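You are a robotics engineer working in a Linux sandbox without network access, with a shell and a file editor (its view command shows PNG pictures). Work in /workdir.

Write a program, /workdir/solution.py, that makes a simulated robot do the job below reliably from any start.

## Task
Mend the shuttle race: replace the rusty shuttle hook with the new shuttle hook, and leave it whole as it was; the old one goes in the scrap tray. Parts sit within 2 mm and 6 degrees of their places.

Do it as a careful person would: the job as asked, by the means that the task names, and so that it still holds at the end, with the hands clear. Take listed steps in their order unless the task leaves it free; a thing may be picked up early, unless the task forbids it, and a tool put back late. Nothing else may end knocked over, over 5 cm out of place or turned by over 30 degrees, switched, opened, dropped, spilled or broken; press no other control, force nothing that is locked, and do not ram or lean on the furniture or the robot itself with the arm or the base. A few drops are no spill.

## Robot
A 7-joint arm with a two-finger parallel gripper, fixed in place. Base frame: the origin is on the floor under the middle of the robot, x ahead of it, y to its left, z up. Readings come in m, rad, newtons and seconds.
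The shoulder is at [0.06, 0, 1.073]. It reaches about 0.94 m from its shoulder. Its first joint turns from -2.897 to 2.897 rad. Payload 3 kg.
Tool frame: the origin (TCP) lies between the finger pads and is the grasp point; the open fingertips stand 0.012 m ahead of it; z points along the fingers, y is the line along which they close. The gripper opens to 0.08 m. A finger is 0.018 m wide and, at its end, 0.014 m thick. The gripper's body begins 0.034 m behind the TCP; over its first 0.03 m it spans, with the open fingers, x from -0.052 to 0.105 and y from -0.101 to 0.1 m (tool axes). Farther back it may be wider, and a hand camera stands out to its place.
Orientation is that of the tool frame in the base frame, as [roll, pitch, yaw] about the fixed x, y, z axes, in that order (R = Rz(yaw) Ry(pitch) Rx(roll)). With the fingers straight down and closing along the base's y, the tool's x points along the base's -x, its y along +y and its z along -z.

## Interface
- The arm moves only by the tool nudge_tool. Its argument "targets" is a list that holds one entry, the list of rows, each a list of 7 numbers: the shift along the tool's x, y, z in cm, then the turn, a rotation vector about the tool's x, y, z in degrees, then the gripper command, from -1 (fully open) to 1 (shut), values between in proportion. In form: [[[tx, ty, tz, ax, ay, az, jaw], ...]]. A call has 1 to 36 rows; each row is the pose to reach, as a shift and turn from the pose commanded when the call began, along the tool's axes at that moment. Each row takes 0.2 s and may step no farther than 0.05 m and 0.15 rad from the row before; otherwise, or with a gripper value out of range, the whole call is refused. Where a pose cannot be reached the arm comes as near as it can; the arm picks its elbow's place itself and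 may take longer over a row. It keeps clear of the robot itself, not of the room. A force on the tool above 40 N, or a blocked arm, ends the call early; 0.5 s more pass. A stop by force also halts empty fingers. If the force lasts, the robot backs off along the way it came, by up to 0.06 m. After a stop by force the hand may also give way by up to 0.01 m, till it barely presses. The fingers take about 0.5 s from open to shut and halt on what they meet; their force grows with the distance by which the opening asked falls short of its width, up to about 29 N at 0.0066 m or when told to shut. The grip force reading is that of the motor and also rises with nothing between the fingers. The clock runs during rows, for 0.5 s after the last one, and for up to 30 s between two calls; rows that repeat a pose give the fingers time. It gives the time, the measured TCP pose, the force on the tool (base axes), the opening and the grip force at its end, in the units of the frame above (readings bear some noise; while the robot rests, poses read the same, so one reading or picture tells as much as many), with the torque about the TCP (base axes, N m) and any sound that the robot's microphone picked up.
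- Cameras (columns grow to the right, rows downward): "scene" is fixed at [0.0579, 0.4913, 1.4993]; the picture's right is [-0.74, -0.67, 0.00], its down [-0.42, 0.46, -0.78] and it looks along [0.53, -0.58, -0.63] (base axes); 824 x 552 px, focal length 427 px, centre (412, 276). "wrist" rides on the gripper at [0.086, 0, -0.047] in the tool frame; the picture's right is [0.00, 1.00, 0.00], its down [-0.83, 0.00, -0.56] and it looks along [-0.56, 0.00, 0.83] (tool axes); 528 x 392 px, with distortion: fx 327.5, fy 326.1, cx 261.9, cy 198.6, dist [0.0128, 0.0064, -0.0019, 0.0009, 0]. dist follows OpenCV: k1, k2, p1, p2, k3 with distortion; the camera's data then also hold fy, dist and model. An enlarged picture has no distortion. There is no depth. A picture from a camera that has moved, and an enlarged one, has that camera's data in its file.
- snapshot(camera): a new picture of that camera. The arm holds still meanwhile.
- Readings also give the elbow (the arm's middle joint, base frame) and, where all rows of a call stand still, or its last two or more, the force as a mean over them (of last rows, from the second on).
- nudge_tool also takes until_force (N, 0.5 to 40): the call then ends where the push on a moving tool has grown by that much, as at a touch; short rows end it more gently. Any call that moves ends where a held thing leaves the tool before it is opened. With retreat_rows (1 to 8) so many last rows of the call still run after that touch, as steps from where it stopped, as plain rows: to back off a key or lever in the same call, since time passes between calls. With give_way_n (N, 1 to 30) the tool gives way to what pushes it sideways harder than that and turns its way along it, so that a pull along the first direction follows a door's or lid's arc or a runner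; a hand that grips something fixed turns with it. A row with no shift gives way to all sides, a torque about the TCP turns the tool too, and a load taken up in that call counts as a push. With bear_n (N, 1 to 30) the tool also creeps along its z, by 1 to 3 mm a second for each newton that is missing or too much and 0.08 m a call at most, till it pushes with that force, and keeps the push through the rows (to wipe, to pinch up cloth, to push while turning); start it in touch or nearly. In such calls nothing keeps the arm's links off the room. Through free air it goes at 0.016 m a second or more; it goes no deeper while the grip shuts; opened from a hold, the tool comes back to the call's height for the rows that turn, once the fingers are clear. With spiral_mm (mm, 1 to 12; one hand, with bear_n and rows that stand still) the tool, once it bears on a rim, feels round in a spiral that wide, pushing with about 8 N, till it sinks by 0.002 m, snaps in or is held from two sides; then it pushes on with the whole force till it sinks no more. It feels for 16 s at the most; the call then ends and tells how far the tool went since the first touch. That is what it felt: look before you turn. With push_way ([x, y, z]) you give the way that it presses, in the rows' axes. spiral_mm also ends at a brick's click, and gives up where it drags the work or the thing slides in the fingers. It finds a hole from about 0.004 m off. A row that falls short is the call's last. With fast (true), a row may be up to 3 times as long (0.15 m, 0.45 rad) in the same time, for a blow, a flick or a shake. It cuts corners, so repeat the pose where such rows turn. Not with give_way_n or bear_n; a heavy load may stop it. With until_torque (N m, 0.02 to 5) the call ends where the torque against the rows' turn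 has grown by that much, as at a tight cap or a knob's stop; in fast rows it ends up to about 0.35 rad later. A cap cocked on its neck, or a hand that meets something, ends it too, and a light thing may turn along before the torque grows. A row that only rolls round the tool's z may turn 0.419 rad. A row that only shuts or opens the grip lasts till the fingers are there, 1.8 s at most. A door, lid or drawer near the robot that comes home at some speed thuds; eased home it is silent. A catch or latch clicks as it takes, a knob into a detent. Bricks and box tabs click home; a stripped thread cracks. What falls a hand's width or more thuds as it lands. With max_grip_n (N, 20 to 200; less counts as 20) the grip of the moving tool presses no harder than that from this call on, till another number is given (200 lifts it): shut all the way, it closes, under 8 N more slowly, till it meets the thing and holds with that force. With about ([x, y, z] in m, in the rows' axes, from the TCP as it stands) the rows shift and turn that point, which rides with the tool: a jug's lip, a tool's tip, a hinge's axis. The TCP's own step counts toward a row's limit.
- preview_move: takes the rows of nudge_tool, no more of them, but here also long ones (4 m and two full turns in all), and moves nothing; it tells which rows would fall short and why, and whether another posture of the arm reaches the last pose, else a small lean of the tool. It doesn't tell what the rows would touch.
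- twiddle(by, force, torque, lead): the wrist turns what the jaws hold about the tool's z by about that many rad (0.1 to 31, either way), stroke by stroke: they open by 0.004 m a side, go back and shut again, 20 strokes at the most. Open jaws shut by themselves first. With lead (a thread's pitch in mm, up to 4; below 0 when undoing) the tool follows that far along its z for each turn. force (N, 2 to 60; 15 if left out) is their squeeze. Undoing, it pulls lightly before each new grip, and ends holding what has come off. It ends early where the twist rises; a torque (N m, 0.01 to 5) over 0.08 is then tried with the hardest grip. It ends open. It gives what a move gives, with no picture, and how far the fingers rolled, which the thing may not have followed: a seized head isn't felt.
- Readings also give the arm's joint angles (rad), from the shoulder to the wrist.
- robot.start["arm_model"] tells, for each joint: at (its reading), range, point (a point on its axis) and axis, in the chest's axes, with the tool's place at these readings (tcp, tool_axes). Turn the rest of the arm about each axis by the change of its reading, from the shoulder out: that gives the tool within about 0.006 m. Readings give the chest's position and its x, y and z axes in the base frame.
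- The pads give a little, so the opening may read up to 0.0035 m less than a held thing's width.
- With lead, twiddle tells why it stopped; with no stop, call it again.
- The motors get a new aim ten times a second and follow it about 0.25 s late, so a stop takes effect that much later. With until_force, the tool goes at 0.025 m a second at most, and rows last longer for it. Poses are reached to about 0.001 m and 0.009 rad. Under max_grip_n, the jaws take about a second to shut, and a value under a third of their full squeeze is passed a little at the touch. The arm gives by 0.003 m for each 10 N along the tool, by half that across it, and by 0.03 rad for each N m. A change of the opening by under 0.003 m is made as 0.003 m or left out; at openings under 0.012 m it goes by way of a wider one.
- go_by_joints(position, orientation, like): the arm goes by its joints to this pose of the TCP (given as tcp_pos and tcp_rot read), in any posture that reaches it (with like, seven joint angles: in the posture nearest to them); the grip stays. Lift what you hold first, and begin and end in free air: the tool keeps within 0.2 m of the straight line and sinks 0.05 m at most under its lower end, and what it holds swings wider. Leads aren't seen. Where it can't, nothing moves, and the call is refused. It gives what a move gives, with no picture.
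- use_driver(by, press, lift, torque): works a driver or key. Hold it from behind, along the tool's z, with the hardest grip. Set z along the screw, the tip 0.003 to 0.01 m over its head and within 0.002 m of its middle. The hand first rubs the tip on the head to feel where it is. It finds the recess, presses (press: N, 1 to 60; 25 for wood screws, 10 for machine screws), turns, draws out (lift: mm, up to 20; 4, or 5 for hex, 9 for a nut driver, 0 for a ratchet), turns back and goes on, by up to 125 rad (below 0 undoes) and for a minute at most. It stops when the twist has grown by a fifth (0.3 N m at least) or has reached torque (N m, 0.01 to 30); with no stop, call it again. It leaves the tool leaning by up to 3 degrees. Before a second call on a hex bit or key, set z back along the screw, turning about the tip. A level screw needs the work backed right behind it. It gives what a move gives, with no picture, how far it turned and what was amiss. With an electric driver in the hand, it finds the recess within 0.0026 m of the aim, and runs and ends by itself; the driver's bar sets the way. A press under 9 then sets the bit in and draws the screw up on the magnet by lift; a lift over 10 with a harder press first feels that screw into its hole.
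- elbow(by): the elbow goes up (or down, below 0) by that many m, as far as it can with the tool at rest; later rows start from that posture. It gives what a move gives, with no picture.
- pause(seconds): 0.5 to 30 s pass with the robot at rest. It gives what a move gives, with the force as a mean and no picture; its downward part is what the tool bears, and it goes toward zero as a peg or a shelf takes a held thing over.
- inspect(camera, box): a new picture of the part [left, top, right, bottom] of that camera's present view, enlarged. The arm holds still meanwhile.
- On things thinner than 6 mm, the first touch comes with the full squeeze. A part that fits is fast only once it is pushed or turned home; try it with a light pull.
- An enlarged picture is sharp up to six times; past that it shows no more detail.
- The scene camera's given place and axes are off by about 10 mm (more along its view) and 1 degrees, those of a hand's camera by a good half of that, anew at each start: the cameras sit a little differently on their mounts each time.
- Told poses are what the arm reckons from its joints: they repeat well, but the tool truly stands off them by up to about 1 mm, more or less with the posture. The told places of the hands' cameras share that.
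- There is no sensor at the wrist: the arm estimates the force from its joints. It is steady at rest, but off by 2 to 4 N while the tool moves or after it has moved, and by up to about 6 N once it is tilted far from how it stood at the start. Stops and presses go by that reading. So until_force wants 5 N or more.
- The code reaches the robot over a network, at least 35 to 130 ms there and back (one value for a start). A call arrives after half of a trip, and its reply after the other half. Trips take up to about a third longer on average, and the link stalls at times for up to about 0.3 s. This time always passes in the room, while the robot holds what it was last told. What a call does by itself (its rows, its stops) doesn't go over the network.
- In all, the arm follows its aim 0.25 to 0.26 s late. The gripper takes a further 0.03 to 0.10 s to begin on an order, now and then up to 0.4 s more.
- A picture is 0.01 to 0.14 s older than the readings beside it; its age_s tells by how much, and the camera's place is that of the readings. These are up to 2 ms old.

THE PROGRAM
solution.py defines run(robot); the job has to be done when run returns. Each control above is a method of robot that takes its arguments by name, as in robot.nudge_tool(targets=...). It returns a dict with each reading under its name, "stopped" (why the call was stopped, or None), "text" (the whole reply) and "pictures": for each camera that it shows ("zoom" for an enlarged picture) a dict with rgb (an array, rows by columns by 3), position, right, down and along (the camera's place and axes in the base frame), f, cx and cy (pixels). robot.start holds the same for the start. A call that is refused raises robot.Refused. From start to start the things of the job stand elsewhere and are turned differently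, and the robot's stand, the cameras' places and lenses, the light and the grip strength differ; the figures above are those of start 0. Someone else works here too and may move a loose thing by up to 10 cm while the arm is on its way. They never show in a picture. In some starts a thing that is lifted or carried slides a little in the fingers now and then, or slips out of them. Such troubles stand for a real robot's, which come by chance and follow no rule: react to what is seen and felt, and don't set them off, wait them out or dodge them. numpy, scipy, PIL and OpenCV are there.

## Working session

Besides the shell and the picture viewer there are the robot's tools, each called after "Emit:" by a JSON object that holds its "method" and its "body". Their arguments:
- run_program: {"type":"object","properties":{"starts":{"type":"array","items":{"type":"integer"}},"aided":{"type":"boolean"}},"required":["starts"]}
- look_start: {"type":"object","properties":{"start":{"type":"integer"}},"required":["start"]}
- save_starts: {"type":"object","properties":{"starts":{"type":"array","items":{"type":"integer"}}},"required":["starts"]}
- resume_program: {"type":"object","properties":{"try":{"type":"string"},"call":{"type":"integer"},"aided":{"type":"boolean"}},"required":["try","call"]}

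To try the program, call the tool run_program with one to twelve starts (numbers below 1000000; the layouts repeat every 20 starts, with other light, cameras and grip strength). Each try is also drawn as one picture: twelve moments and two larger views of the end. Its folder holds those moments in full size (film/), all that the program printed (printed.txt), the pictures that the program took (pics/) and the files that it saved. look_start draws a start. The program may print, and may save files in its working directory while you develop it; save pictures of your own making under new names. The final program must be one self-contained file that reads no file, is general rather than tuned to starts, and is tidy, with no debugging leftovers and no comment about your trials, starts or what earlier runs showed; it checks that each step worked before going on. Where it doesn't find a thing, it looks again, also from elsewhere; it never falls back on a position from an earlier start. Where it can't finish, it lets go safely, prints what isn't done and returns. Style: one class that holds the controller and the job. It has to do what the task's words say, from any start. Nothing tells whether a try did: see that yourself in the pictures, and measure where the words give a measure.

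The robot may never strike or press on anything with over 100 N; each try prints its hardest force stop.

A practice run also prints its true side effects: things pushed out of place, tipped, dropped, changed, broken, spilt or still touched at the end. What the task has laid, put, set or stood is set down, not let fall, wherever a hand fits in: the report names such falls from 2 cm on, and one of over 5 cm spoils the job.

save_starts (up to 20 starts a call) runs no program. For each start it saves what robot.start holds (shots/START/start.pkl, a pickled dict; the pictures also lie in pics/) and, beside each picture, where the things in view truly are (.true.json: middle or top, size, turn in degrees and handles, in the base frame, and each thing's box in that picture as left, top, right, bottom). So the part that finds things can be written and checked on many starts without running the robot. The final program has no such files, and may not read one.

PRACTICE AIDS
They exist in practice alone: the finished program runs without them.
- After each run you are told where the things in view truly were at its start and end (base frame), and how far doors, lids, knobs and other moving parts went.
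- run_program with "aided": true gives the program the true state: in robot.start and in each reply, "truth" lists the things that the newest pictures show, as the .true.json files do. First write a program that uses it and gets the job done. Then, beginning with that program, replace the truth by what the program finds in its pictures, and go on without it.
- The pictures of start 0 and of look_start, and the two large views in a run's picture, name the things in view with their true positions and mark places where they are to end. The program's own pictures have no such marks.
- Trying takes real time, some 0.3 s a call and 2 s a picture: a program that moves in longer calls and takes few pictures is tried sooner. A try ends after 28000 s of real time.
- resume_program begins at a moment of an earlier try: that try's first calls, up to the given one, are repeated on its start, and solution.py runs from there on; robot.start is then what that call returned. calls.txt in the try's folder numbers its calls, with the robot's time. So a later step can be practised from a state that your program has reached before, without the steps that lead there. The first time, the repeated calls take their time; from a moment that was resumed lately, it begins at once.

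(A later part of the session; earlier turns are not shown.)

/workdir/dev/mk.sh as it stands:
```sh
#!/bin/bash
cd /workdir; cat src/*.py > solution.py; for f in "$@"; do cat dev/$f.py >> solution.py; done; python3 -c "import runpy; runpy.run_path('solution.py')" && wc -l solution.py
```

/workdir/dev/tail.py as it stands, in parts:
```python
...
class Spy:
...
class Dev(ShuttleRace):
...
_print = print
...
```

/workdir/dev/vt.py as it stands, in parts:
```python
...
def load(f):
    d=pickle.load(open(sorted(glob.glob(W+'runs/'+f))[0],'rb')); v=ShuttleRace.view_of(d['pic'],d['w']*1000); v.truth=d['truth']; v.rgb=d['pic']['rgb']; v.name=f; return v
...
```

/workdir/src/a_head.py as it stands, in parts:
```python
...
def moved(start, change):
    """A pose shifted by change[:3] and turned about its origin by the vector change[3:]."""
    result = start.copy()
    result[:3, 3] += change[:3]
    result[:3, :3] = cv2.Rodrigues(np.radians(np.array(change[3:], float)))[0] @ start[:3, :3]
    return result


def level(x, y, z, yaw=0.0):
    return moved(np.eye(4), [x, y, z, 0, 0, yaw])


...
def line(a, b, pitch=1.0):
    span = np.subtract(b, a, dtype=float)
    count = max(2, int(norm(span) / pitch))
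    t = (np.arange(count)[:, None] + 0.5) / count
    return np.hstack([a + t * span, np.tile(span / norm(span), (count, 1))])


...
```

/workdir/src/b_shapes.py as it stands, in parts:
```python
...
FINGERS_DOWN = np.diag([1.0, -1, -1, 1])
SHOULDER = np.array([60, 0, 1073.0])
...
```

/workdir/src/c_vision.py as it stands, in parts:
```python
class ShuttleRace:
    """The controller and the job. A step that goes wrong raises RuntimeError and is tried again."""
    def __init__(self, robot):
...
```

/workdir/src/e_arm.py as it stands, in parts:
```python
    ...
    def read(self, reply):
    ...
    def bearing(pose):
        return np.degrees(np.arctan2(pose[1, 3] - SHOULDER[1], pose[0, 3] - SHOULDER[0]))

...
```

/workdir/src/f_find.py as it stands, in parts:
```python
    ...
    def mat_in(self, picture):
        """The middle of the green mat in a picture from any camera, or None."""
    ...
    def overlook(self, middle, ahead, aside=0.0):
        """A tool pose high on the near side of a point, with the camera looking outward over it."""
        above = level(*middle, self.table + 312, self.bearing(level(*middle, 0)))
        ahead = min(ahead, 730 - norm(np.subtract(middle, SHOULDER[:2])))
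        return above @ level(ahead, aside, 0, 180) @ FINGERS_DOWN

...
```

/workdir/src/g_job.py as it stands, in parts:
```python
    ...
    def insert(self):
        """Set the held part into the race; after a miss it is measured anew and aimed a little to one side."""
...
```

Emit:
{"method": "resume_program", "body": {"try": "034_start45", "call": 7}}

```text
start 45: the program ran to its end; ended at 10 s after 4 calls; force stops 0; side effects: none; picture: runs/036_start45/film.png
truly, at the start (base frame, m): race block middle [0.105, 0.801, 0.804], turned 96.0 degrees; new shuttle hook middle [0.064, 0.67, 0.784], turned 61.0 degrees; race ring middle [0.105, 0.801, 0.816], turned 96.0 degrees; bobbin case middle [0.092, 0.8, 0.823], turned 96.0 degrees; rusty shuttle hook middle [0.1, 0.801, 0.82], turned 96.0 degrees; race scrap top [0.101, 0.567, 0.781], turned -170.0 degrees; lid middle [-0.22, 0.565, 0.844], turned -90.0 degrees; small jar middle [-0.22, 0.565, 0.811], turned -90.0 degrees; thread spool middle [-0.104, 0.568, 0.809], turned -9.0 degrees; thread spool middle [-0.104, 0.616, 0.809], turned -171.0 degrees; button middle [-0.23, 0.638, 0.777], turned -40.0 degrees; button middle [-0.194, 0.637, 0.777], turned -87.0 degrees; thread spool middle [-0.056, 0.616, 0.809], turned -88.0 degrees
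truly, at the end (base frame, m): race block middle [0.105, 0.801, 0.804], turned 96.0 degrees; new shuttle hook middle [0.064, 0.67, 0.784], turned 61.0 degrees; race ring middle [0.105, 0.801, 0.816], turned 96.0 degrees; bobbin case middle [0.092, 0.8, 0.823], turned 96.0 degrees; rusty shuttle hook middle [0.1, 0.801, 0.82], turned 96.0 degrees; race scrap top [0.101, 0.567, 0.781], turned -170.0 degrees; thread spool middle [-0.104, 0.568, 0.809], turned -9.0 degrees; thread spool middle [-0.056, 0.616, 0.809], turned -88.0 degrees; thread spool middle [-0.104, 0.616, 0.809], turned -171.0 degrees; thread spool middle [-0.056, 0.664, 0.809], turned -136.0 degrees; lid middle [-0.22, 0.565, 0.844], turned -90.0 degrees; scrap tray middle [0.101, 0.567, 0.787], turned -170.0 degrees; thread spool middle [-0.104, 0.664, 0.809], turned -127.0 degrees; spool rack middle [-0.08, 0.64, 0.798], turned -90.0 degrees; thread spool middle [-0.056, 0.712, 0.809], turned 18.0 degrees; thread spool middle [-0.104, 0.712, 0.809], turned 135.0 degrees
1.00 times; it has an f, cx and cy of its own
PREVIEW {'stopped': None, 'text': "would fall short: row 1, 2, 3, 4, 5, 6 (row 1: the arm would meet the robot's body; short by 0.022 m and 0.087 rad; another posture of the arm reaches the last pose)", 'would fall short': "row 1, 2, 3, 4, 5, 6 (row 1: the arm would meet the robot's body; short by 0.022 m and 0.087 rad; another posture of the arm reaches the last pose)"}
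NUDGE {'stopped': None, 'text': "time: 9.7\ntcp_pos: [-0.0053, 0.5056, 1.092]\ntcp_rot: [-3.138, 0.0, -2.192]\nforce: [-0.2, -1.8, -1.6]\nft_torque: [0.09, 0.1, 0.02]\ngripper_width: 0.0795\ngrip_force: 0.0\njoint angles: [-0.131, -1.407, 1.138, 2.047, 1.21, 1.868, -0.077]\nelbow: [-0.234, 0.1141, 1.1591]\nout of reach, approached as far as the arm can: row 1 (row 1: the arm would meet the robot's body; short by 0.022 m and 0.087 rad)\njoints allow a turn about the tool's z of: [0.175, 0.0]\nchest position: [-0.0001, 0.0, 1.073]\nchest axes: [[1.0, 0.0, 0.0], [0.0, 1.0, 0.0], [0.0, 0.0, 1.0]]", 'time': 9.7, 'tcp_pos': [-0.0053, 0.5056, 1.092], 'tcp_rot': [-3.138, 0.0, -2.192], 'force': [-0.2, -1.8, -1.6], 'ft_torque': [0.09, 0.1, 0.02], 'gripper_width': 0.0795, 'grip_force': 0.0, 'joint angles': [-0.131, -1.407, 1.138, 2.047, 1.21, 1.868, -0.077], 'elbow': [-0.234, 0.1141, 1.1591], 'out of reach, approached as far as the arm can': "row 1 (row 1: the arm would meet the robot's body; short by 0.022 m and 0.087 rad)", "joints allow a turn about the tool's z of": [0.175, 0.0], 'chest position': [-0.0001, 0.0, 1.073], 'chest axes': [[1.0, 0.0, 0.0], [0.0, 1.0, 0.0], [0.0, 0.0, 1.0]]}
REFUSED it found no way there; nothing moved
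```

```bash
cd /workdir && python3 - <<'E'
from PIL import Image
ims=[Image.open(f'shots/{s}/pics/000_scene.png').convert('RGB') for s in (45,145,81,18)]
W,H=ims[0].size
m=Image.new('RGB',(2*W,2*H))
for k,i in enumerate(ims): m.paste(i,((k%2)*W,(k//2)*H))
m.save('dev/a.png')
E
```

```text
(no output)
```

View /workdir/dev/a.png

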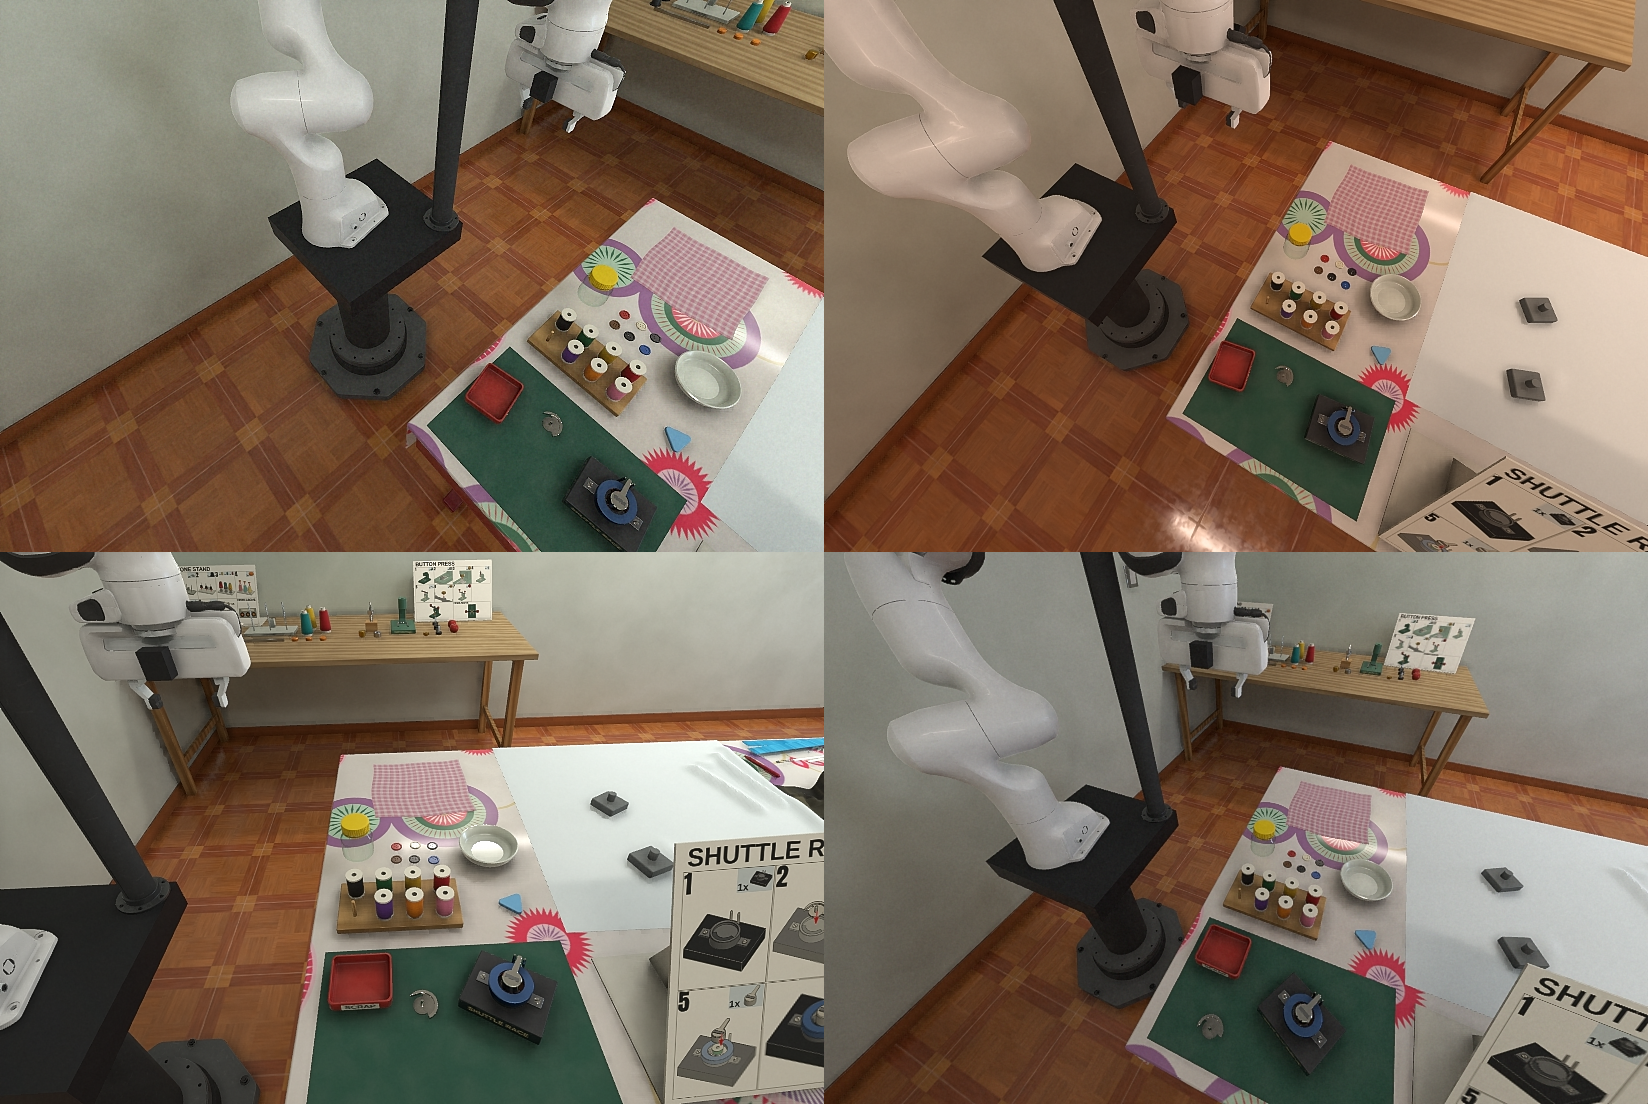

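```bash
cd /workdir && cat > dev/m1.py <<'E'
import pickle,numpy as np
np.set_printoptions(precision=3,suppress=True)
def ray(s,u,v):
    p=pickle.load(open(f'shots/{s}/start.pkl','rb'))['pictures']['scene']
    return np.array(p['position']), np.array(p['along'])+np.array(p['right'])*(u-p['cx'])/p['f']+np.array(p['down'])*(v-p['cy'])/p['f']
for s,b,t in ((45,(442,218),(455,0)),(145,(328,213),(250,0)),(81,(142,343),(0,105)),(18,(336,261),(268,0))):
    o,d=ray(s,*b); B=o+d*(0.745-o[2])/d[2]
    o,d=ray(s,*t); k=((B-o)[:2]@d[:2])/(d[:2]@d[:2]); print(s,B,o+k*d)
E
python3 dev/m1.py; python3 - <<'E'
import pickle
d=pickle.load(open('/workdir/shots/45/start.pkl','rb'))
print(d['text'])
E
```

```text
45 [-0.139  0.168  0.745] [-0.133  0.161  1.229]
145 [-0.163  0.179  0.745] [-0.165  0.181  1.241]
81 [-0.194  0.172  0.745] [-0.19   0.168  1.181]
18 [-0.165  0.184  0.745] [-0.157  0.175  1.324]
time: 0.0
tcp_pos: [-0.2521, 0.3245, 1.0786]
tcp_rot: [3.14, -0.002, 3.141]
force: [0.0, 0.0, 0.0]
ft_torque: [0.0, 0.0, 0.0]
gripper_width: 0.0801
grip_force: 0.0
joint angles: [0.998, -0.827, 1.121, 2.32, 0.749, 1.34, 1.742]
elbow: [-0.1149, -0.1351, 1.313]
chest position: [-0.0001, 0.0, 1.073]
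chest axes: [[1.0, 0.0, 0.0], [0.0, 1.0, 0.0], [0.0, 0.0, 1.0]]
```

```bash
cd /workdir && cat > dev/m2.py <<'E'
import pickle,numpy as np
from scipy.spatial.transform import Rotation as R
np.set_printoptions(precision=3,suppress=True,linewidth=200)
def fk(m,q):
    T=np.eye(4); pts=[]; axes=[]
    for p,a,d in zip(m['point'],m['axis'],np.subtract(q,m['at'])):
        p=np.array(p); a=np.array(a)/np.linalg.norm(a)
        pts.append(T[:3,:3]@p+T[:3,3]+[0,0,1.073]); axes.append(T[:3,:3]@a)
        S=np.eye(4); S[:3,:3]=R.from_rotvec(a*d).as_matrix(); S[:3,3]=p-S[:3,:3]@p; T=T@S
    E=np.eye(4); E[:3,:3]=np.array(m['tool_axes']).T; E[:3,3]=m['tcp']; E=T@E; E[2,3]+=1.073
    return np.array(pts),np.array(axes),E
if __name__=='__main__':
  for s in (45,145,81,18,16,7,13,3,99):
    d=pickle.load(open(f'shots/{s}/start.pkl','rb')); m=d['arm_model']
    p,a,E=fk(m,d['joint angles']); print(s,'elbow',p[3],'fore0',p[4]-.384*a[4],'wrist',p[4],'j7',p[6],'tcp',E[:3,3])
  p,a,E=fk(m,[-0.131, -1.407, 1.138, 2.047, 1.21, 1.868, -0.077]); print('stuck elbow',p[3],'fore0',p[4]-.384*a[4],'wrist',p[4],'j7',p[6],'tcp',E[:3,3])
E
python3 dev/m2.py
```

```text
45 elbow [-0.115 -0.135  1.313] fore0 [-0.173 -0.131  1.372] wrist [-0.237  0.238  1.285] j7 [-0.252  0.325  1.178] tcp [-0.252  0.325  1.078]
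145 elbow [-0.077 -0.099  1.352] fore0 [-0.121 -0.087  1.421] wrist [-0.169  0.281  1.326] j7 [-0.181  0.368  1.218] tcp [-0.181  0.368  1.118]
81 elbow [-0.09  -0.114  1.34 ] fore0 [-0.141 -0.104  1.404] wrist [-0.207  0.258  1.293] j7 [-0.223  0.344  1.187] tcp [-0.223  0.344  1.087]
18 elbow [-0.058 -0.093  1.363] fore0 [-0.097 -0.081  1.434] wrist [-0.155  0.287  1.339] j7 [-0.168  0.374  1.232] tcp [-0.168  0.374  1.132]
16 elbow [0.019 0.018 1.396] fore0 [-0.001  0.057  1.466] wrist [-0.089  0.373  1.266] j7 [-0.112  0.457  1.159] tcp [-0.112  0.457  1.059]
7 elbow [ 0.019 -0.003  1.397] fore0 [-0.004  0.04   1.463] wrist [-0.078  0.343  1.239] j7 [-0.099  0.429  1.132] tcp [-0.099  0.429  1.032]
13 elbow [-0.012 -0.001  1.392] fore0 [-0.033  0.03   1.465] wrist [-0.054  0.383  1.315] j7 [-0.059  0.47   1.208] tcp [-0.059  0.47   1.108]
3 elbow [-0.042  0.002  1.383] fore0 [-0.067  0.04   1.452] wrist [-0.035  0.38   1.276] j7 [-0.027  0.468  1.169] tcp [-0.027  0.468  1.069]
99 elbow [0.02  0.007 1.397] fore0 [0.012 0.05  1.467] wrist [0.046 0.378 1.269] j7 [0.055 0.465 1.162] tcp [0.056 0.465 1.062]
stuck elbow [-0.234  0.114  1.159] fore0 [-0.298  0.157  1.186] wrist [-0.063  0.439  1.299] j7 [-0.006  0.506  1.192] tcp [-0.006  0.506  1.092]
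```

```bash
cd /workdir && python3 - <<'E'
from PIL import Image
ims=[Image.open(f'shots/{s}/pics/000_scene.png').convert('RGB') for s in (95,15,75,59)]
W,H=ims[0].size
m=Image.new('RGB',(2*W,2*H))
for k,i in enumerate(ims): m.paste(i,((k%2)*W,(k//2)*H))
m.resize((W*3//2,H*3//2)).save('dev/a.png')
E
```

```text
(no output)
```

View /workdir/dev/a.png

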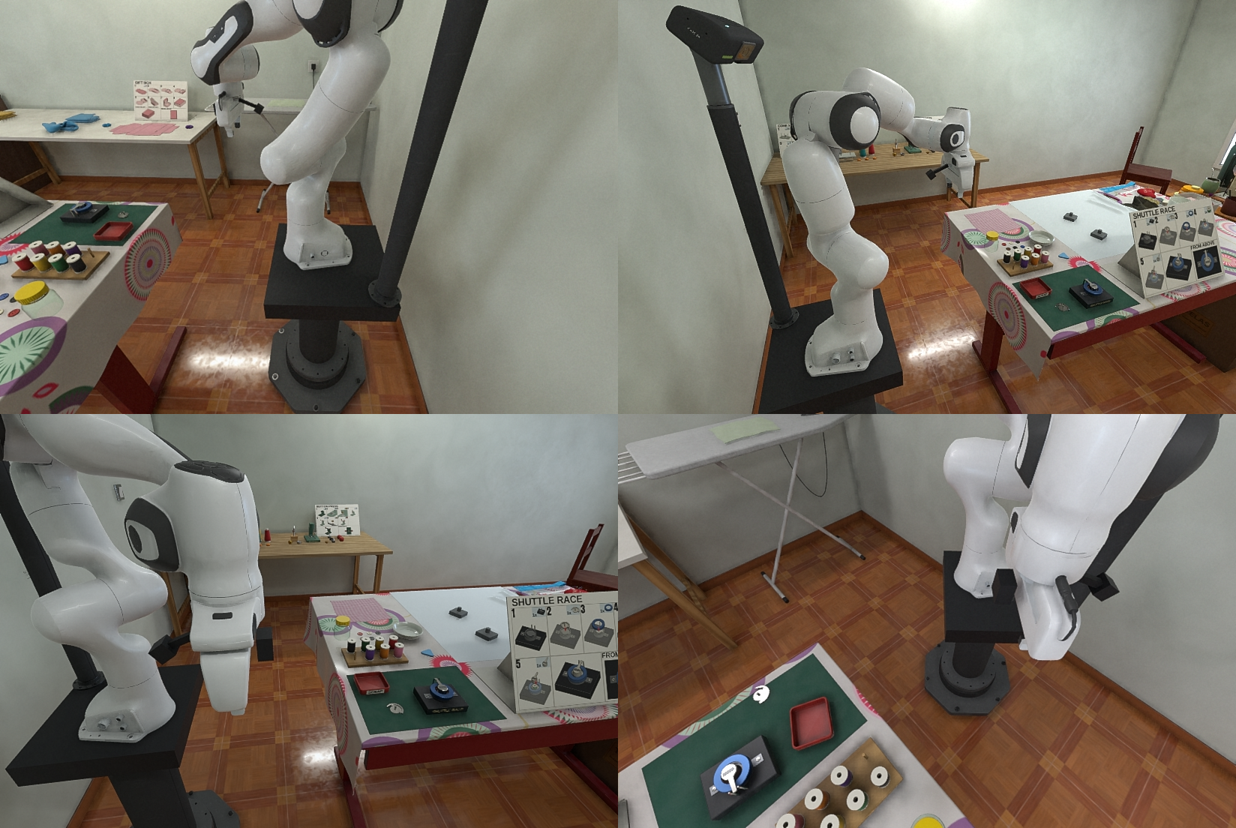

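```bash
cd /workdir && cat > dev/e1.py <<'E'
def run(robot):
    spy = Spy(robot); s = Dev.__new__(Dev); s.meta = []; s.log = spy.log
    ShuttleRace.__init__(s, spy)
    s.mat = level(*s.mat_in(robot.start['pictures']['scene']), 780)
    goal = s.overlook(s.mat[:2, 3], -95)
    rows = lambda ch: [[[*(c[:3, 3] / 10).tolist(), *Rotation.from_matrix(c[:3, :3]).as_rotvec(degrees=True).tolist(), s.jaw] for c in ch]]
    path = [inv(s.tool) @ p for p in s.path(s.tool, goal, 30)]
    r = robot.preview_move(targets=rows(path)); _print('PREVIEW', r['text'])
    b = np.radians(s.bearing(goal))
    for like in ([b, -0.1, 0, 2.1, 0, 1.1, -1.5], None):
        try:
            r = robot.go_by_joints(position=(goal[:3, 3] / 1000).tolist(), orientation=Rotation.from_matrix(goal[:3, :3]).as_euler('xyz').tolist(), **({'like': like} if like else {}))
            _print('JOINTS', like, r['time'], r['tcp_pos'], goal[:3, 3], r['joint angles'], r['stopped']); break
        except robot.Refused as e: _print('REFUSED', e)
E
dev/mk.sh tail res e1
```

```text
1187 solution.py
```

Emit:
{"method": "run_program", "body": {"starts": [45,145,81,18], "aided": true}}

```text
start 45: the program ran to its end; ended at 0 s after 3 calls; force stops 0; side effects: none; picture: runs/037_start45/film.png
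truly, at the start (base frame, m): race block middle [0.105, 0.801, 0.804], turned 96.0 degrees; new shuttle hook middle [0.064, 0.67, 0.784], turned 61.0 degrees; race ring middle [0.105, 0.801, 0.816], turned 96.0 degrees; bobbin case middle [0.092, 0.8, 0.823], turned 96.0 degrees; rusty shuttle hook middle [0.1, 0.801, 0.82], turned 96.0 degrees; race scrap top [0.101, 0.567, 0.781], turned -170.0 degrees; lid middle [-0.22, 0.565, 0.844], turned -90.0 degrees; small jar middle [-0.22, 0.565, 0.811], turned -90.0 degrees; thread spool middle [-0.104, 0.568, 0.809], turned -9.0 degrees; thread spool middle [-0.104, 0.616, 0.809], turned -171.0 degrees; button middle [-0.23, 0.638, 0.777], turned -40.0 degrees; button middle [-0.194, 0.637, 0.777], turned -87.0 degrees; thread spool middle [-0.056, 0.616, 0.809], turned -88.0 degrees
truly, at the end (base frame, m): race block middle [0.105, 0.801, 0.804], turned 96.0 degrees; new shuttle hook middle [0.064, 0.67, 0.784], turned 61.0 degrees; race ring middle [0.105, 0.801, 0.816], turned 96.0 degrees; bobbin case middle [0.092, 0.8, 0.823], turned 96.0 degrees; rusty shuttle hook middle [0.1, 0.801, 0.82], turned 96.0 degrees; race scrap top [0.101, 0.567, 0.781], turned -170.0 degrees; lid middle [-0.22, 0.565, 0.844], turned -90.0 degrees; small jar middle [-0.22, 0.565, 0.811], turned -90.0 degrees; thread spool middle [-0.104, 0.568, 0.809], turned -9.0 degrees; thread spool middle [-0.104, 0.616, 0.809], turned -171.0 degrees; button middle [-0.23, 0.638, 0.777], turned -40.0 degrees; button middle [-0.194, 0.637, 0.777], turned -87.0 degrees; thread spool middle [-0.056, 0.616, 0.809], turned -88.0 degrees
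PREVIEW would fall short: row 7, 11, 12, 13, 14, 15, 16 (row 7: the arm would meet the robot's body; short by 0.018 m and 0.052 rad; another posture of the arm reaches the last pose)
REFUSED it found no way there; nothing moved
REFUSED it found no way there; nothing moved

start 145: the program ran to its end; ended at 0 s after 3 calls; force stops 0; side effects: none; picture: runs/037_start145/film.png
truly, at the start (base frame, m): race block middle [0.105, 0.801, 0.804], turned 96.0 degrees; new shuttle hook middle [0.064, 0.67, 0.784], turned 61.0 degrees; race ring middle [0.105, 0.801, 0.816], turned 96.0 degrees; bobbin case middle [0.092, 0.8, 0.823], turned 96.0 degrees; rusty shuttle hook middle [0.1, 0.801, 0.82], turned 96.0 degrees; race scrap top [0.101, 0.567, 0.781], turned -170.0 degrees; lid middle [-0.22, 0.565, 0.844], turned -90.0 degrees; small jar middle [-0.22, 0.565, 0.811], turned -90.0 degrees; thread spool middle [-0.104, 0.568, 0.809], turned -9.0 degrees; thread spool middle [-0.104, 0.616, 0.809], turned -171.0 degrees; thread spool middle [-0.056, 0.616, 0.809], turned -88.0 degrees; thread spool middle [-0.104, 0.664, 0.809], turned -127.0 degrees; button middle [-0.194, 0.637, 0.777], turned -87.0 degrees; button middle [-0.23, 0.638, 0.777], turned -40.0 degrees; spool rack middle [-0.08, 0.64, 0.798], turned -90.0 degrees; thread spool middle [-0.056, 0.664, 0.809], turned -136.0 degrees
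truly, at the end (base frame, m): race block middle [0.105, 0.801, 0.804], turned 96.0 degrees; new shuttle hook middle [0.064, 0.67, 0.784], turned 61.0 degrees; race ring middle [0.105, 0.801, 0.816], turned 96.0 degrees; bobbin case middle [0.092, 0.8, 0.823], turned 96.0 degrees; rusty shuttle hook middle [0.1, 0.801, 0.82], turned 96.0 degrees; race scrap top [0.101, 0.567, 0.781], turned -170.0 degrees; lid middle [-0.22, 0.565, 0.844], turned -90.0 degrees; small jar middle [-0.22, 0.565, 0.811], turned -90.0 degrees; thread spool middle [-0.104, 0.568, 0.809], turned -9.0 degrees; thread spool middle [-0.104, 0.616, 0.809], turned -171.0 degrees; thread spool middle [-0.056, 0.616, 0.809], turned -88.0 degrees; thread spool middle [-0.104, 0.664, 0.809], turned -127.0 degrees; button middle [-0.194, 0.637, 0.777], turned -87.0 degrees; button middle [-0.23, 0.638, 0.777], turned -40.0 degrees; spool rack middle [-0.08, 0.64, 0.798], turned -90.0 degrees; thread spool middle [-0.056, 0.664, 0.809], turned -136.0 degrees
PREVIEW would fall short: row 9, 10, 11, 12, 13, 14, 15 (row 9: the arm would meet the robot's body; short by 0.018 m and 0.07 rad; another posture of the arm reaches the last pose)
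REFUSED it found no way there; nothing moved
REFUSED it found no way there; nothing moved

start 81: the program ran to its end; ended at 0 s after 3 calls; force stops 0; side effects: none; picture: runs/037_start81/film.png
truly, at the start (base frame, m): race block middle [0.093, 0.782, 0.804], turned 59.0 degrees; new shuttle hook middle [0.093, 0.669, 0.784], turned 36.0 degrees; race ring middle [0.093, 0.782, 0.816], turned 59.0 degrees; bobbin case middle [0.082, 0.788, 0.823], turned 59.0 degrees; rusty shuttle hook middle [0.089, 0.784, 0.82], turned 59.0 degrees; race scrap top [0.06, 0.583, 0.781], turned 90.0 degrees; lid middle [-0.22, 0.565, 0.844], turned -90.0 degrees; small jar middle [-0.22, 0.565, 0.811], turned -90.0 degrees; thread spool middle [-0.104, 0.568, 0.809], turned -9.0 degrees; thread spool middle [-0.104, 0.616, 0.809], turned -171.0 degrees; thread spool middle [-0.056, 0.616, 0.809], turned -88.0 degrees; button middle [-0.23, 0.638, 0.777], turned -40.0 degrees; button middle [-0.194, 0.637, 0.777], turned -87.0 degrees; thread spool middle [-0.104, 0.664, 0.809], turned -127.0 degrees; spool rack middle [-0.08, 0.64, 0.798], turned -90.0 degrees
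truly, at the end (base frame, m): race block middle [0.093, 0.782, 0.804], turned 59.0 degrees; new shuttle hook middle [0.093, 0.669, 0.784], turned 36.0 degrees; race ring middle [0.093, 0.782, 0.816], turned 59.0 degrees; bobbin case middle [0.082, 0.788, 0.823], turned 59.0 degrees; rusty shuttle hook middle [0.089, 0.784, 0.82], turned 59.0 degrees; race scrap top [0.06, 0.583, 0.781], turned 90.0 degrees; lid middle [-0.22, 0.565, 0.844], turned -90.0 degrees; small jar middle [-0.22, 0.565, 0.811], turned -90.0 degrees; thread spool middle [-0.104, 0.568, 0.809], turned -9.0 degrees; thread spool middle [-0.104, 0.616, 0.809], turned -171.0 degrees; thread spool middle [-0.056, 0.616, 0.809], turned -88.0 degrees; button middle [-0.23, 0.638, 0.777], turned -40.0 degrees; button middle [-0.194, 0.637, 0.777], turned -87.0 degrees; thread spool middle [-0.104, 0.664, 0.809], turned -127.0 degrees; spool rack middle [-0.08, 0.64, 0.798], turned -90.0 degrees
PREVIEW would fall short: row 10, 11, 12, 13, 14, 15 (row 10: the arm would meet the robot's body; short by 0.026 m and 0.087 rad; another posture of the arm reaches the last pose)
REFUSED it found no way there; nothing moved
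REFUSED it found no way there; nothing moved

start 18: the program ran to its end; ended at 0 s after 3 calls; force stops 0; side effects: none; picture: runs/037_start18/film.png
truly, at the start (base frame, m): race block middle [0.216, 0.69, 0.804], turned 61.0 degrees; new shuttle hook middle [0.276, 0.562, 0.784], turned 93.0 degrees; race ring middle [0.216, 0.69, 0.816], turned 61.0 degrees; bobbin case middle [0.205, 0.696, 0.823], turned 61.0 degrees; rusty shuttle hook middle [0.212, 0.692, 0.82], turned 61.0 degrees; race scrap top [0.16, 0.533, 0.781], turned 90.0 degrees; lid middle [-0.12, 0.515, 0.844], turned -90.0 degrees; small jar middle [-0.12, 0.515, 0.811], turned -90.0 degrees; thread spool middle [-0.004, 0.518, 0.809], turned -9.0 degrees; thread spool middle [-0.004, 0.566, 0.809], turned -171.0 degrees; button middle [-0.13, 0.588, 0.777], turned -40.0 degrees; button middle [-0.094, 0.587, 0.777], turned -87.0 degrees; thread spool middle [0.044, 0.566, 0.809], turned -88.0 degrees; thread spool middle [-0.004, 0.614, 0.809], turned -127.0 degrees; button middle [-0.132, 0.625, 0.777], turned -67.0 degrees; button middle [-0.092, 0.621, 0.777], turned -76.0 degrees
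truly, at the end (base frame, m): race block middle [0.216, 0.69, 0.804], turned 61.0 degrees; new shuttle hook middle [0.276, 0.562, 0.784], turned 93.0 degrees; race ring middle [0.216, 0.69, 0.816], turned 61.0 degrees; bobbin case middle [0.205, 0.696, 0.823], turned 61.0 degrees; rusty shuttle hook middle [0.212, 0.692, 0.82], turned 61.0 degrees; race scrap top [0.16, 0.533, 0.781], turned 90.0 degrees; lid middle [-0.12, 0.515, 0.844], turned -90.0 degrees; small jar middle [-0.12, 0.515, 0.811], turned -90.0 degrees; thread spool middle [-0.004, 0.518, 0.809], turned -9.0 degrees; thread spool middle [-0.004, 0.566, 0.809], turned -171.0 degrees; button middle [-0.13, 0.588, 0.777], turned -40.0 degrees; button middle [-0.094, 0.587, 0.777], turned -87.0 degrees; thread spool middle [0.044, 0.566, 0.809], turned -88.0 degrees; thread spool middle [-0.004, 0.614, 0.809], turned -127.0 degrees; button middle [-0.132, 0.625, 0.777], turned -67.0 degrees; button middle [-0.092, 0.621, 0.777], turned -76.0 degrees
PREVIEW would fall short: row 4, 8, 9, 10, 11, 12, 13, 14, 15 (row 4: the arm would meet the robot's body; short by 0.017 m and 0.052 rad; another posture of the arm reaches the last pose)
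REFUSED it found no way there; nothing moved
REFUSED it found no way there; nothing moved
```

```bash
cd /workdir && cat > dev/m3.py <<'E'
import pickle,numpy as np,cv2,sys
sys.path.insert(0,'dev')
from m2 import fk
ims=[]
for s in (45,145,18,15):
    d=pickle.load(open(f'shots/{s}/start.pkl','rb')); p=d['pictures']['scene']; im=p['rgb'][...,::-1].copy()
    def px(P):
        v=np.array(P)-p['position']; z=v@np.array(p['along']); return (int(p['cx']+p['f']*(v@np.array(p['right']))/z),int(p['cy']+p['f']*(v@np.array(p['down']))/z))
    pts,a,E=fk(d['arm_model'],d['joint angles'])
    chain=[[.06,0,.74],pts[1],pts[2],pts[3],pts[4]-.384*a[4],pts[4],pts[6]+[0,0,.107],E[:3,3]]
    for u,v in zip(chain,chain[1:]): cv2.line(im,px(u),px(v),(0,0,255),1)
    for x in np.arange(-.3,.31,.1):
        cv2.line(im,px([x,-.2,.74]),px([x,.2,.74]),(0,255,0),1)
    for y in np.arange(-.2,.21,.1):
        cv2.line(im,px([-.3,y,.74]),px([.3,y,.74]),(0,255,0),1)
    cv2.line(im,px([-.165,.175,.74]),px([-.165,.175,1.45]),(255,255,0),1)
    ims.append(im)
cv2.imwrite('dev/a.png',np.vstack([np.hstack(ims[:2]),np.hstack(ims[2:])]))
E
python3 dev/m3.py
```

```text
(no output)
```

View /workdir/dev/a.png

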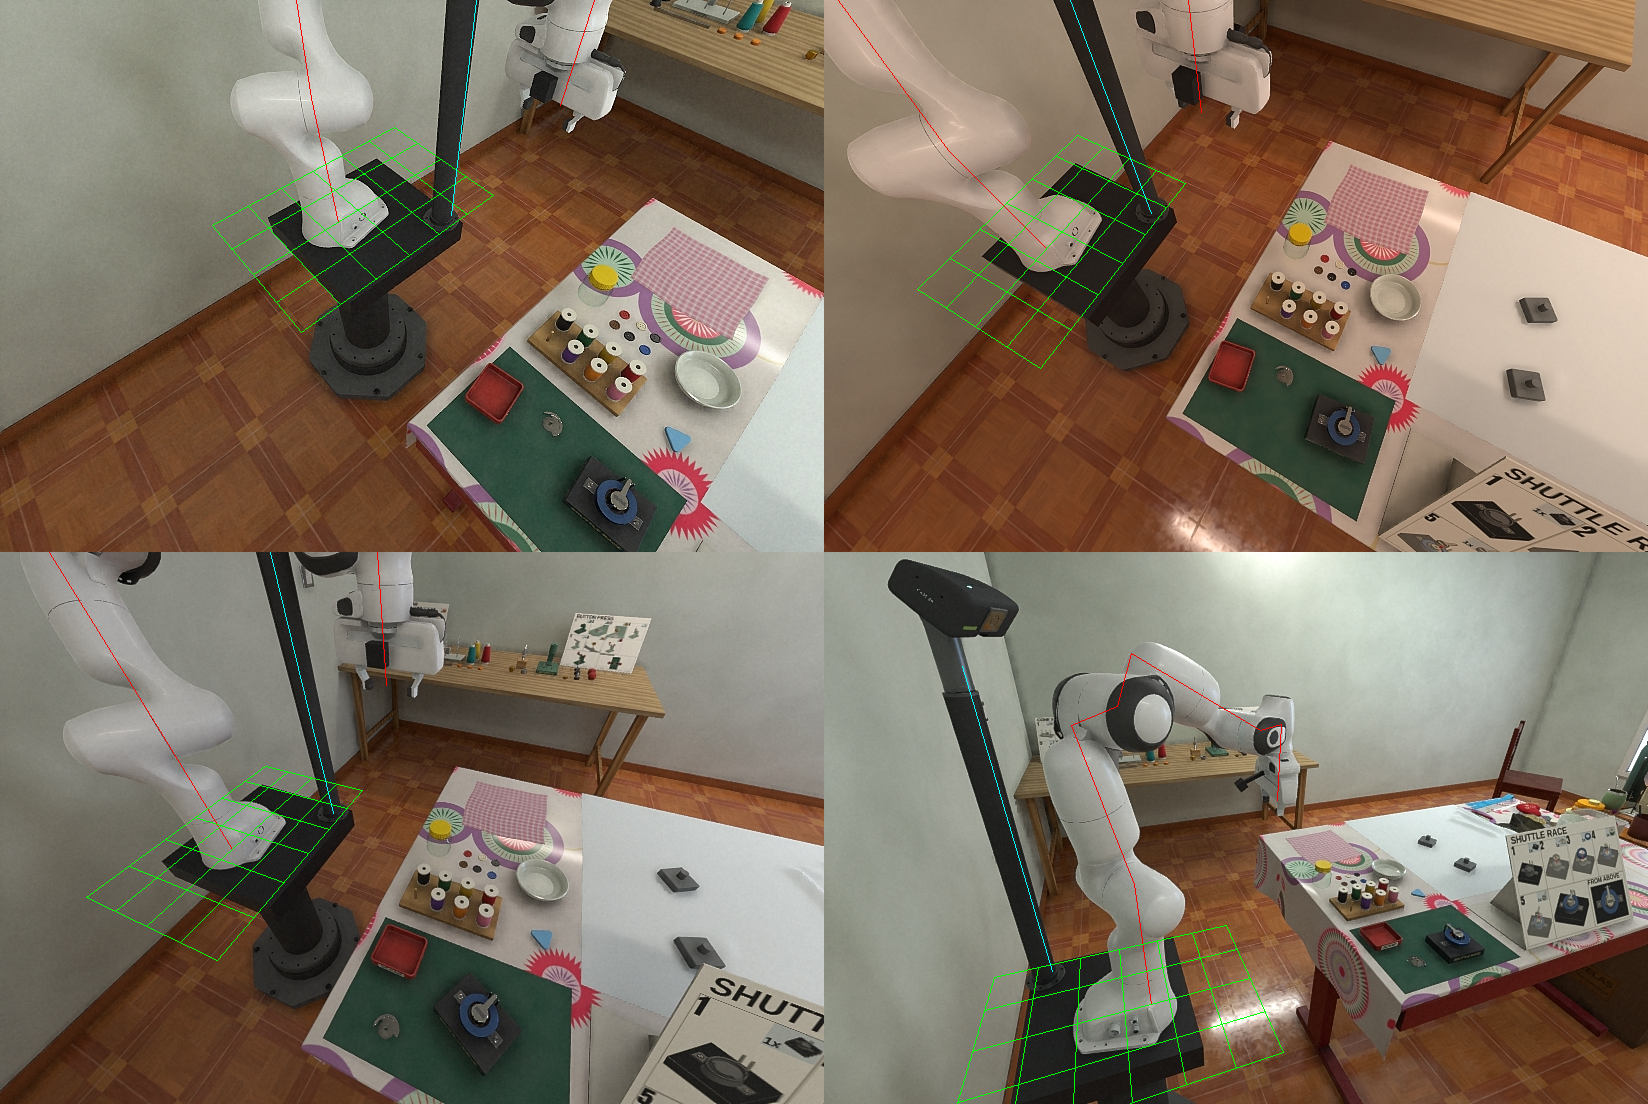

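```bash
cd /workdir && cat > dev/m4.py <<'E'
import pickle,numpy as np,sys
sys.path.insert(0,'dev')
from m2 import fk
m=pickle.load(open('shots/119/start.pkl','rb'))['arm_model']
for q in ([0,-.3,0,.9,0,0,0],[0,-.3,0,.9,0,.5,0],[0,-.3,0,.9,0,1.0,0],[0,-.3,0,.9,0,1.57,0],[0,-.2,0,.7,0,1.0,0],[0,-.2,0,.7,0,1.57,0],[0,-.4,0,1.1,0,1.0,0],[0,-.4,0,1.1,0,0.5,0],[0,-.1,0,2.1,0,1.1,0]):
    p,a,E=fk(m,q); print(q,'elbow',p[3],'fore0',p[4]-.384*a[4],'wrist',p[4],'tcp',E[:3,3],'z',E[:3,2],'x',E[:3,0])
E
python3 dev/m4.py
```

```text
[0, -0.3, 0, 0.9, 0, 0, 0] elbow [0.045 0.    1.399] fore0 [-0.023  0.     1.446] wrist [0.194 0.    1.763] tcp [0.238 0.    1.983] z [0.565 0.    0.825] x [ 0.825  0.    -0.565]
[0, -0.3, 0, 0.9, 0, 0.5, 0] elbow [0.045 0.    1.399] fore0 [-0.023  0.     1.446] wrist [0.194 0.    1.763] tcp [0.339 0.    1.935] z [0.891 0.    0.454] x [ 0.454  0.    -0.891]
[0, -0.3, 0, 0.9, 0, 1.0, 0] elbow [0.045 0.    1.399] fore0 [-0.023  0.     1.446] wrist [0.194 0.    1.763] tcp [0.404 0.    1.845] z [ 1.     0.    -0.029] x [-0.029 -0.    -1.   ]
[0, -0.3, 0, 0.9, 0, 1.57, 0] elbow [0.045 0.    1.399] fore0 [-0.023  0.     1.446] wrist [0.194 0.    1.763] tcp [0.415 0.    1.719] z [ 0.826  0.    -0.564] x [-0.564 -0.    -0.826]
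[0, -0.2, 0, 0.7, 0, 1.0, 0] elbow [0.078 0.    1.399] fore0 [0.006 0.    1.439] wrist [0.19  0.    1.776] tcp [0.39  0.    1.878] z [0.997 0.    0.071] x [ 0.071 -0.    -0.997]
[0, -0.2, 0, 0.7, 0, 1.57, 0] elbow [0.078 0.    1.399] fore0 [0.006 0.    1.439] wrist [0.19  0.    1.776] tcp [0.414 0.    1.754] z [ 0.878  0.    -0.479] x [-0.479 -0.    -0.878]
[0, -0.4, 0, 1.1, 0, 1.0, 0] elbow [0.013 0.    1.396] fore0 [-0.05   0.     1.449] wrist [0.197 0.    1.743] tcp [0.414 0.    1.804] z [ 0.992  0.    -0.129] x [-0.129 -0.    -0.992]
[0, -0.4, 0, 1.1, 0, 0.5, 0] elbow [0.013 0.    1.396] fore0 [-0.05   0.     1.449] wrist [0.197 0.    1.743] tcp [0.358 0.    1.9  ] z [0.932 0.    0.362] x [ 0.362 -0.    -0.932]
[0, -0.1, 0, 2.1, 0, 1.1, 0] elbow [0.111 0.    1.396] fore0 [0.145 0.    1.471] wrist [0.494 0.    1.311] tcp [0.591 0.    1.108] z [ 0.042  0.    -0.999] x [-0.999 -0.    -0.042]
```

```bash
cd /workdir && cat > dev/e1.py <<'E'
def run(robot):
    spy = Spy(robot); s = Dev.__new__(Dev); s.meta = []; s.log = spy.log
    ShuttleRace.__init__(s, spy)
    s.mat = level(*s.mat_in(robot.start['pictures']['scene']), 780)
    goal = s.overlook(s.mat[:2, 3], -95)
    def go(pose, like):
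        try:
            r = robot.go_by_joints(position=(pose[:3, 3] / 1000).tolist(), orientation=Rotation.from_matrix(pose[:3, :3]).as_euler('xyz').tolist(), **({'like': like} if like else {}))
            s.read(r); _print('JOINTS', r['time'], r['tcp_pos'], r['joint angles'], r['stopped']); return True
        except robot.Refused as e: _print('REFUSED', e)
    def raised(b):
        return level(*SHOULDER, b) @ level(340, 0, 740) @ moved(level(0, 0, 0, 180) @ FINGERS_DOWN, [0, 0, 0, 0, -90, 0])
    b0, b1 = s.bearing(s.tool), s.bearing(goal)
    for pose, like in ((raised(b0), [np.radians(b0), -0.4, 0, 1.0, 0, 1.0, 0]), (raised(b1), [np.radians(b1), -0.4, 0, 1.0, 0, 1.0, 0]), (goal, [np.radians(b1), -0.1, 0, 2.1, 0, 1.1, 0])):
        go(pose, like) or go(pose, None)
E
dev/mk.sh tail res e1
```

```text
1188 solution.py
```

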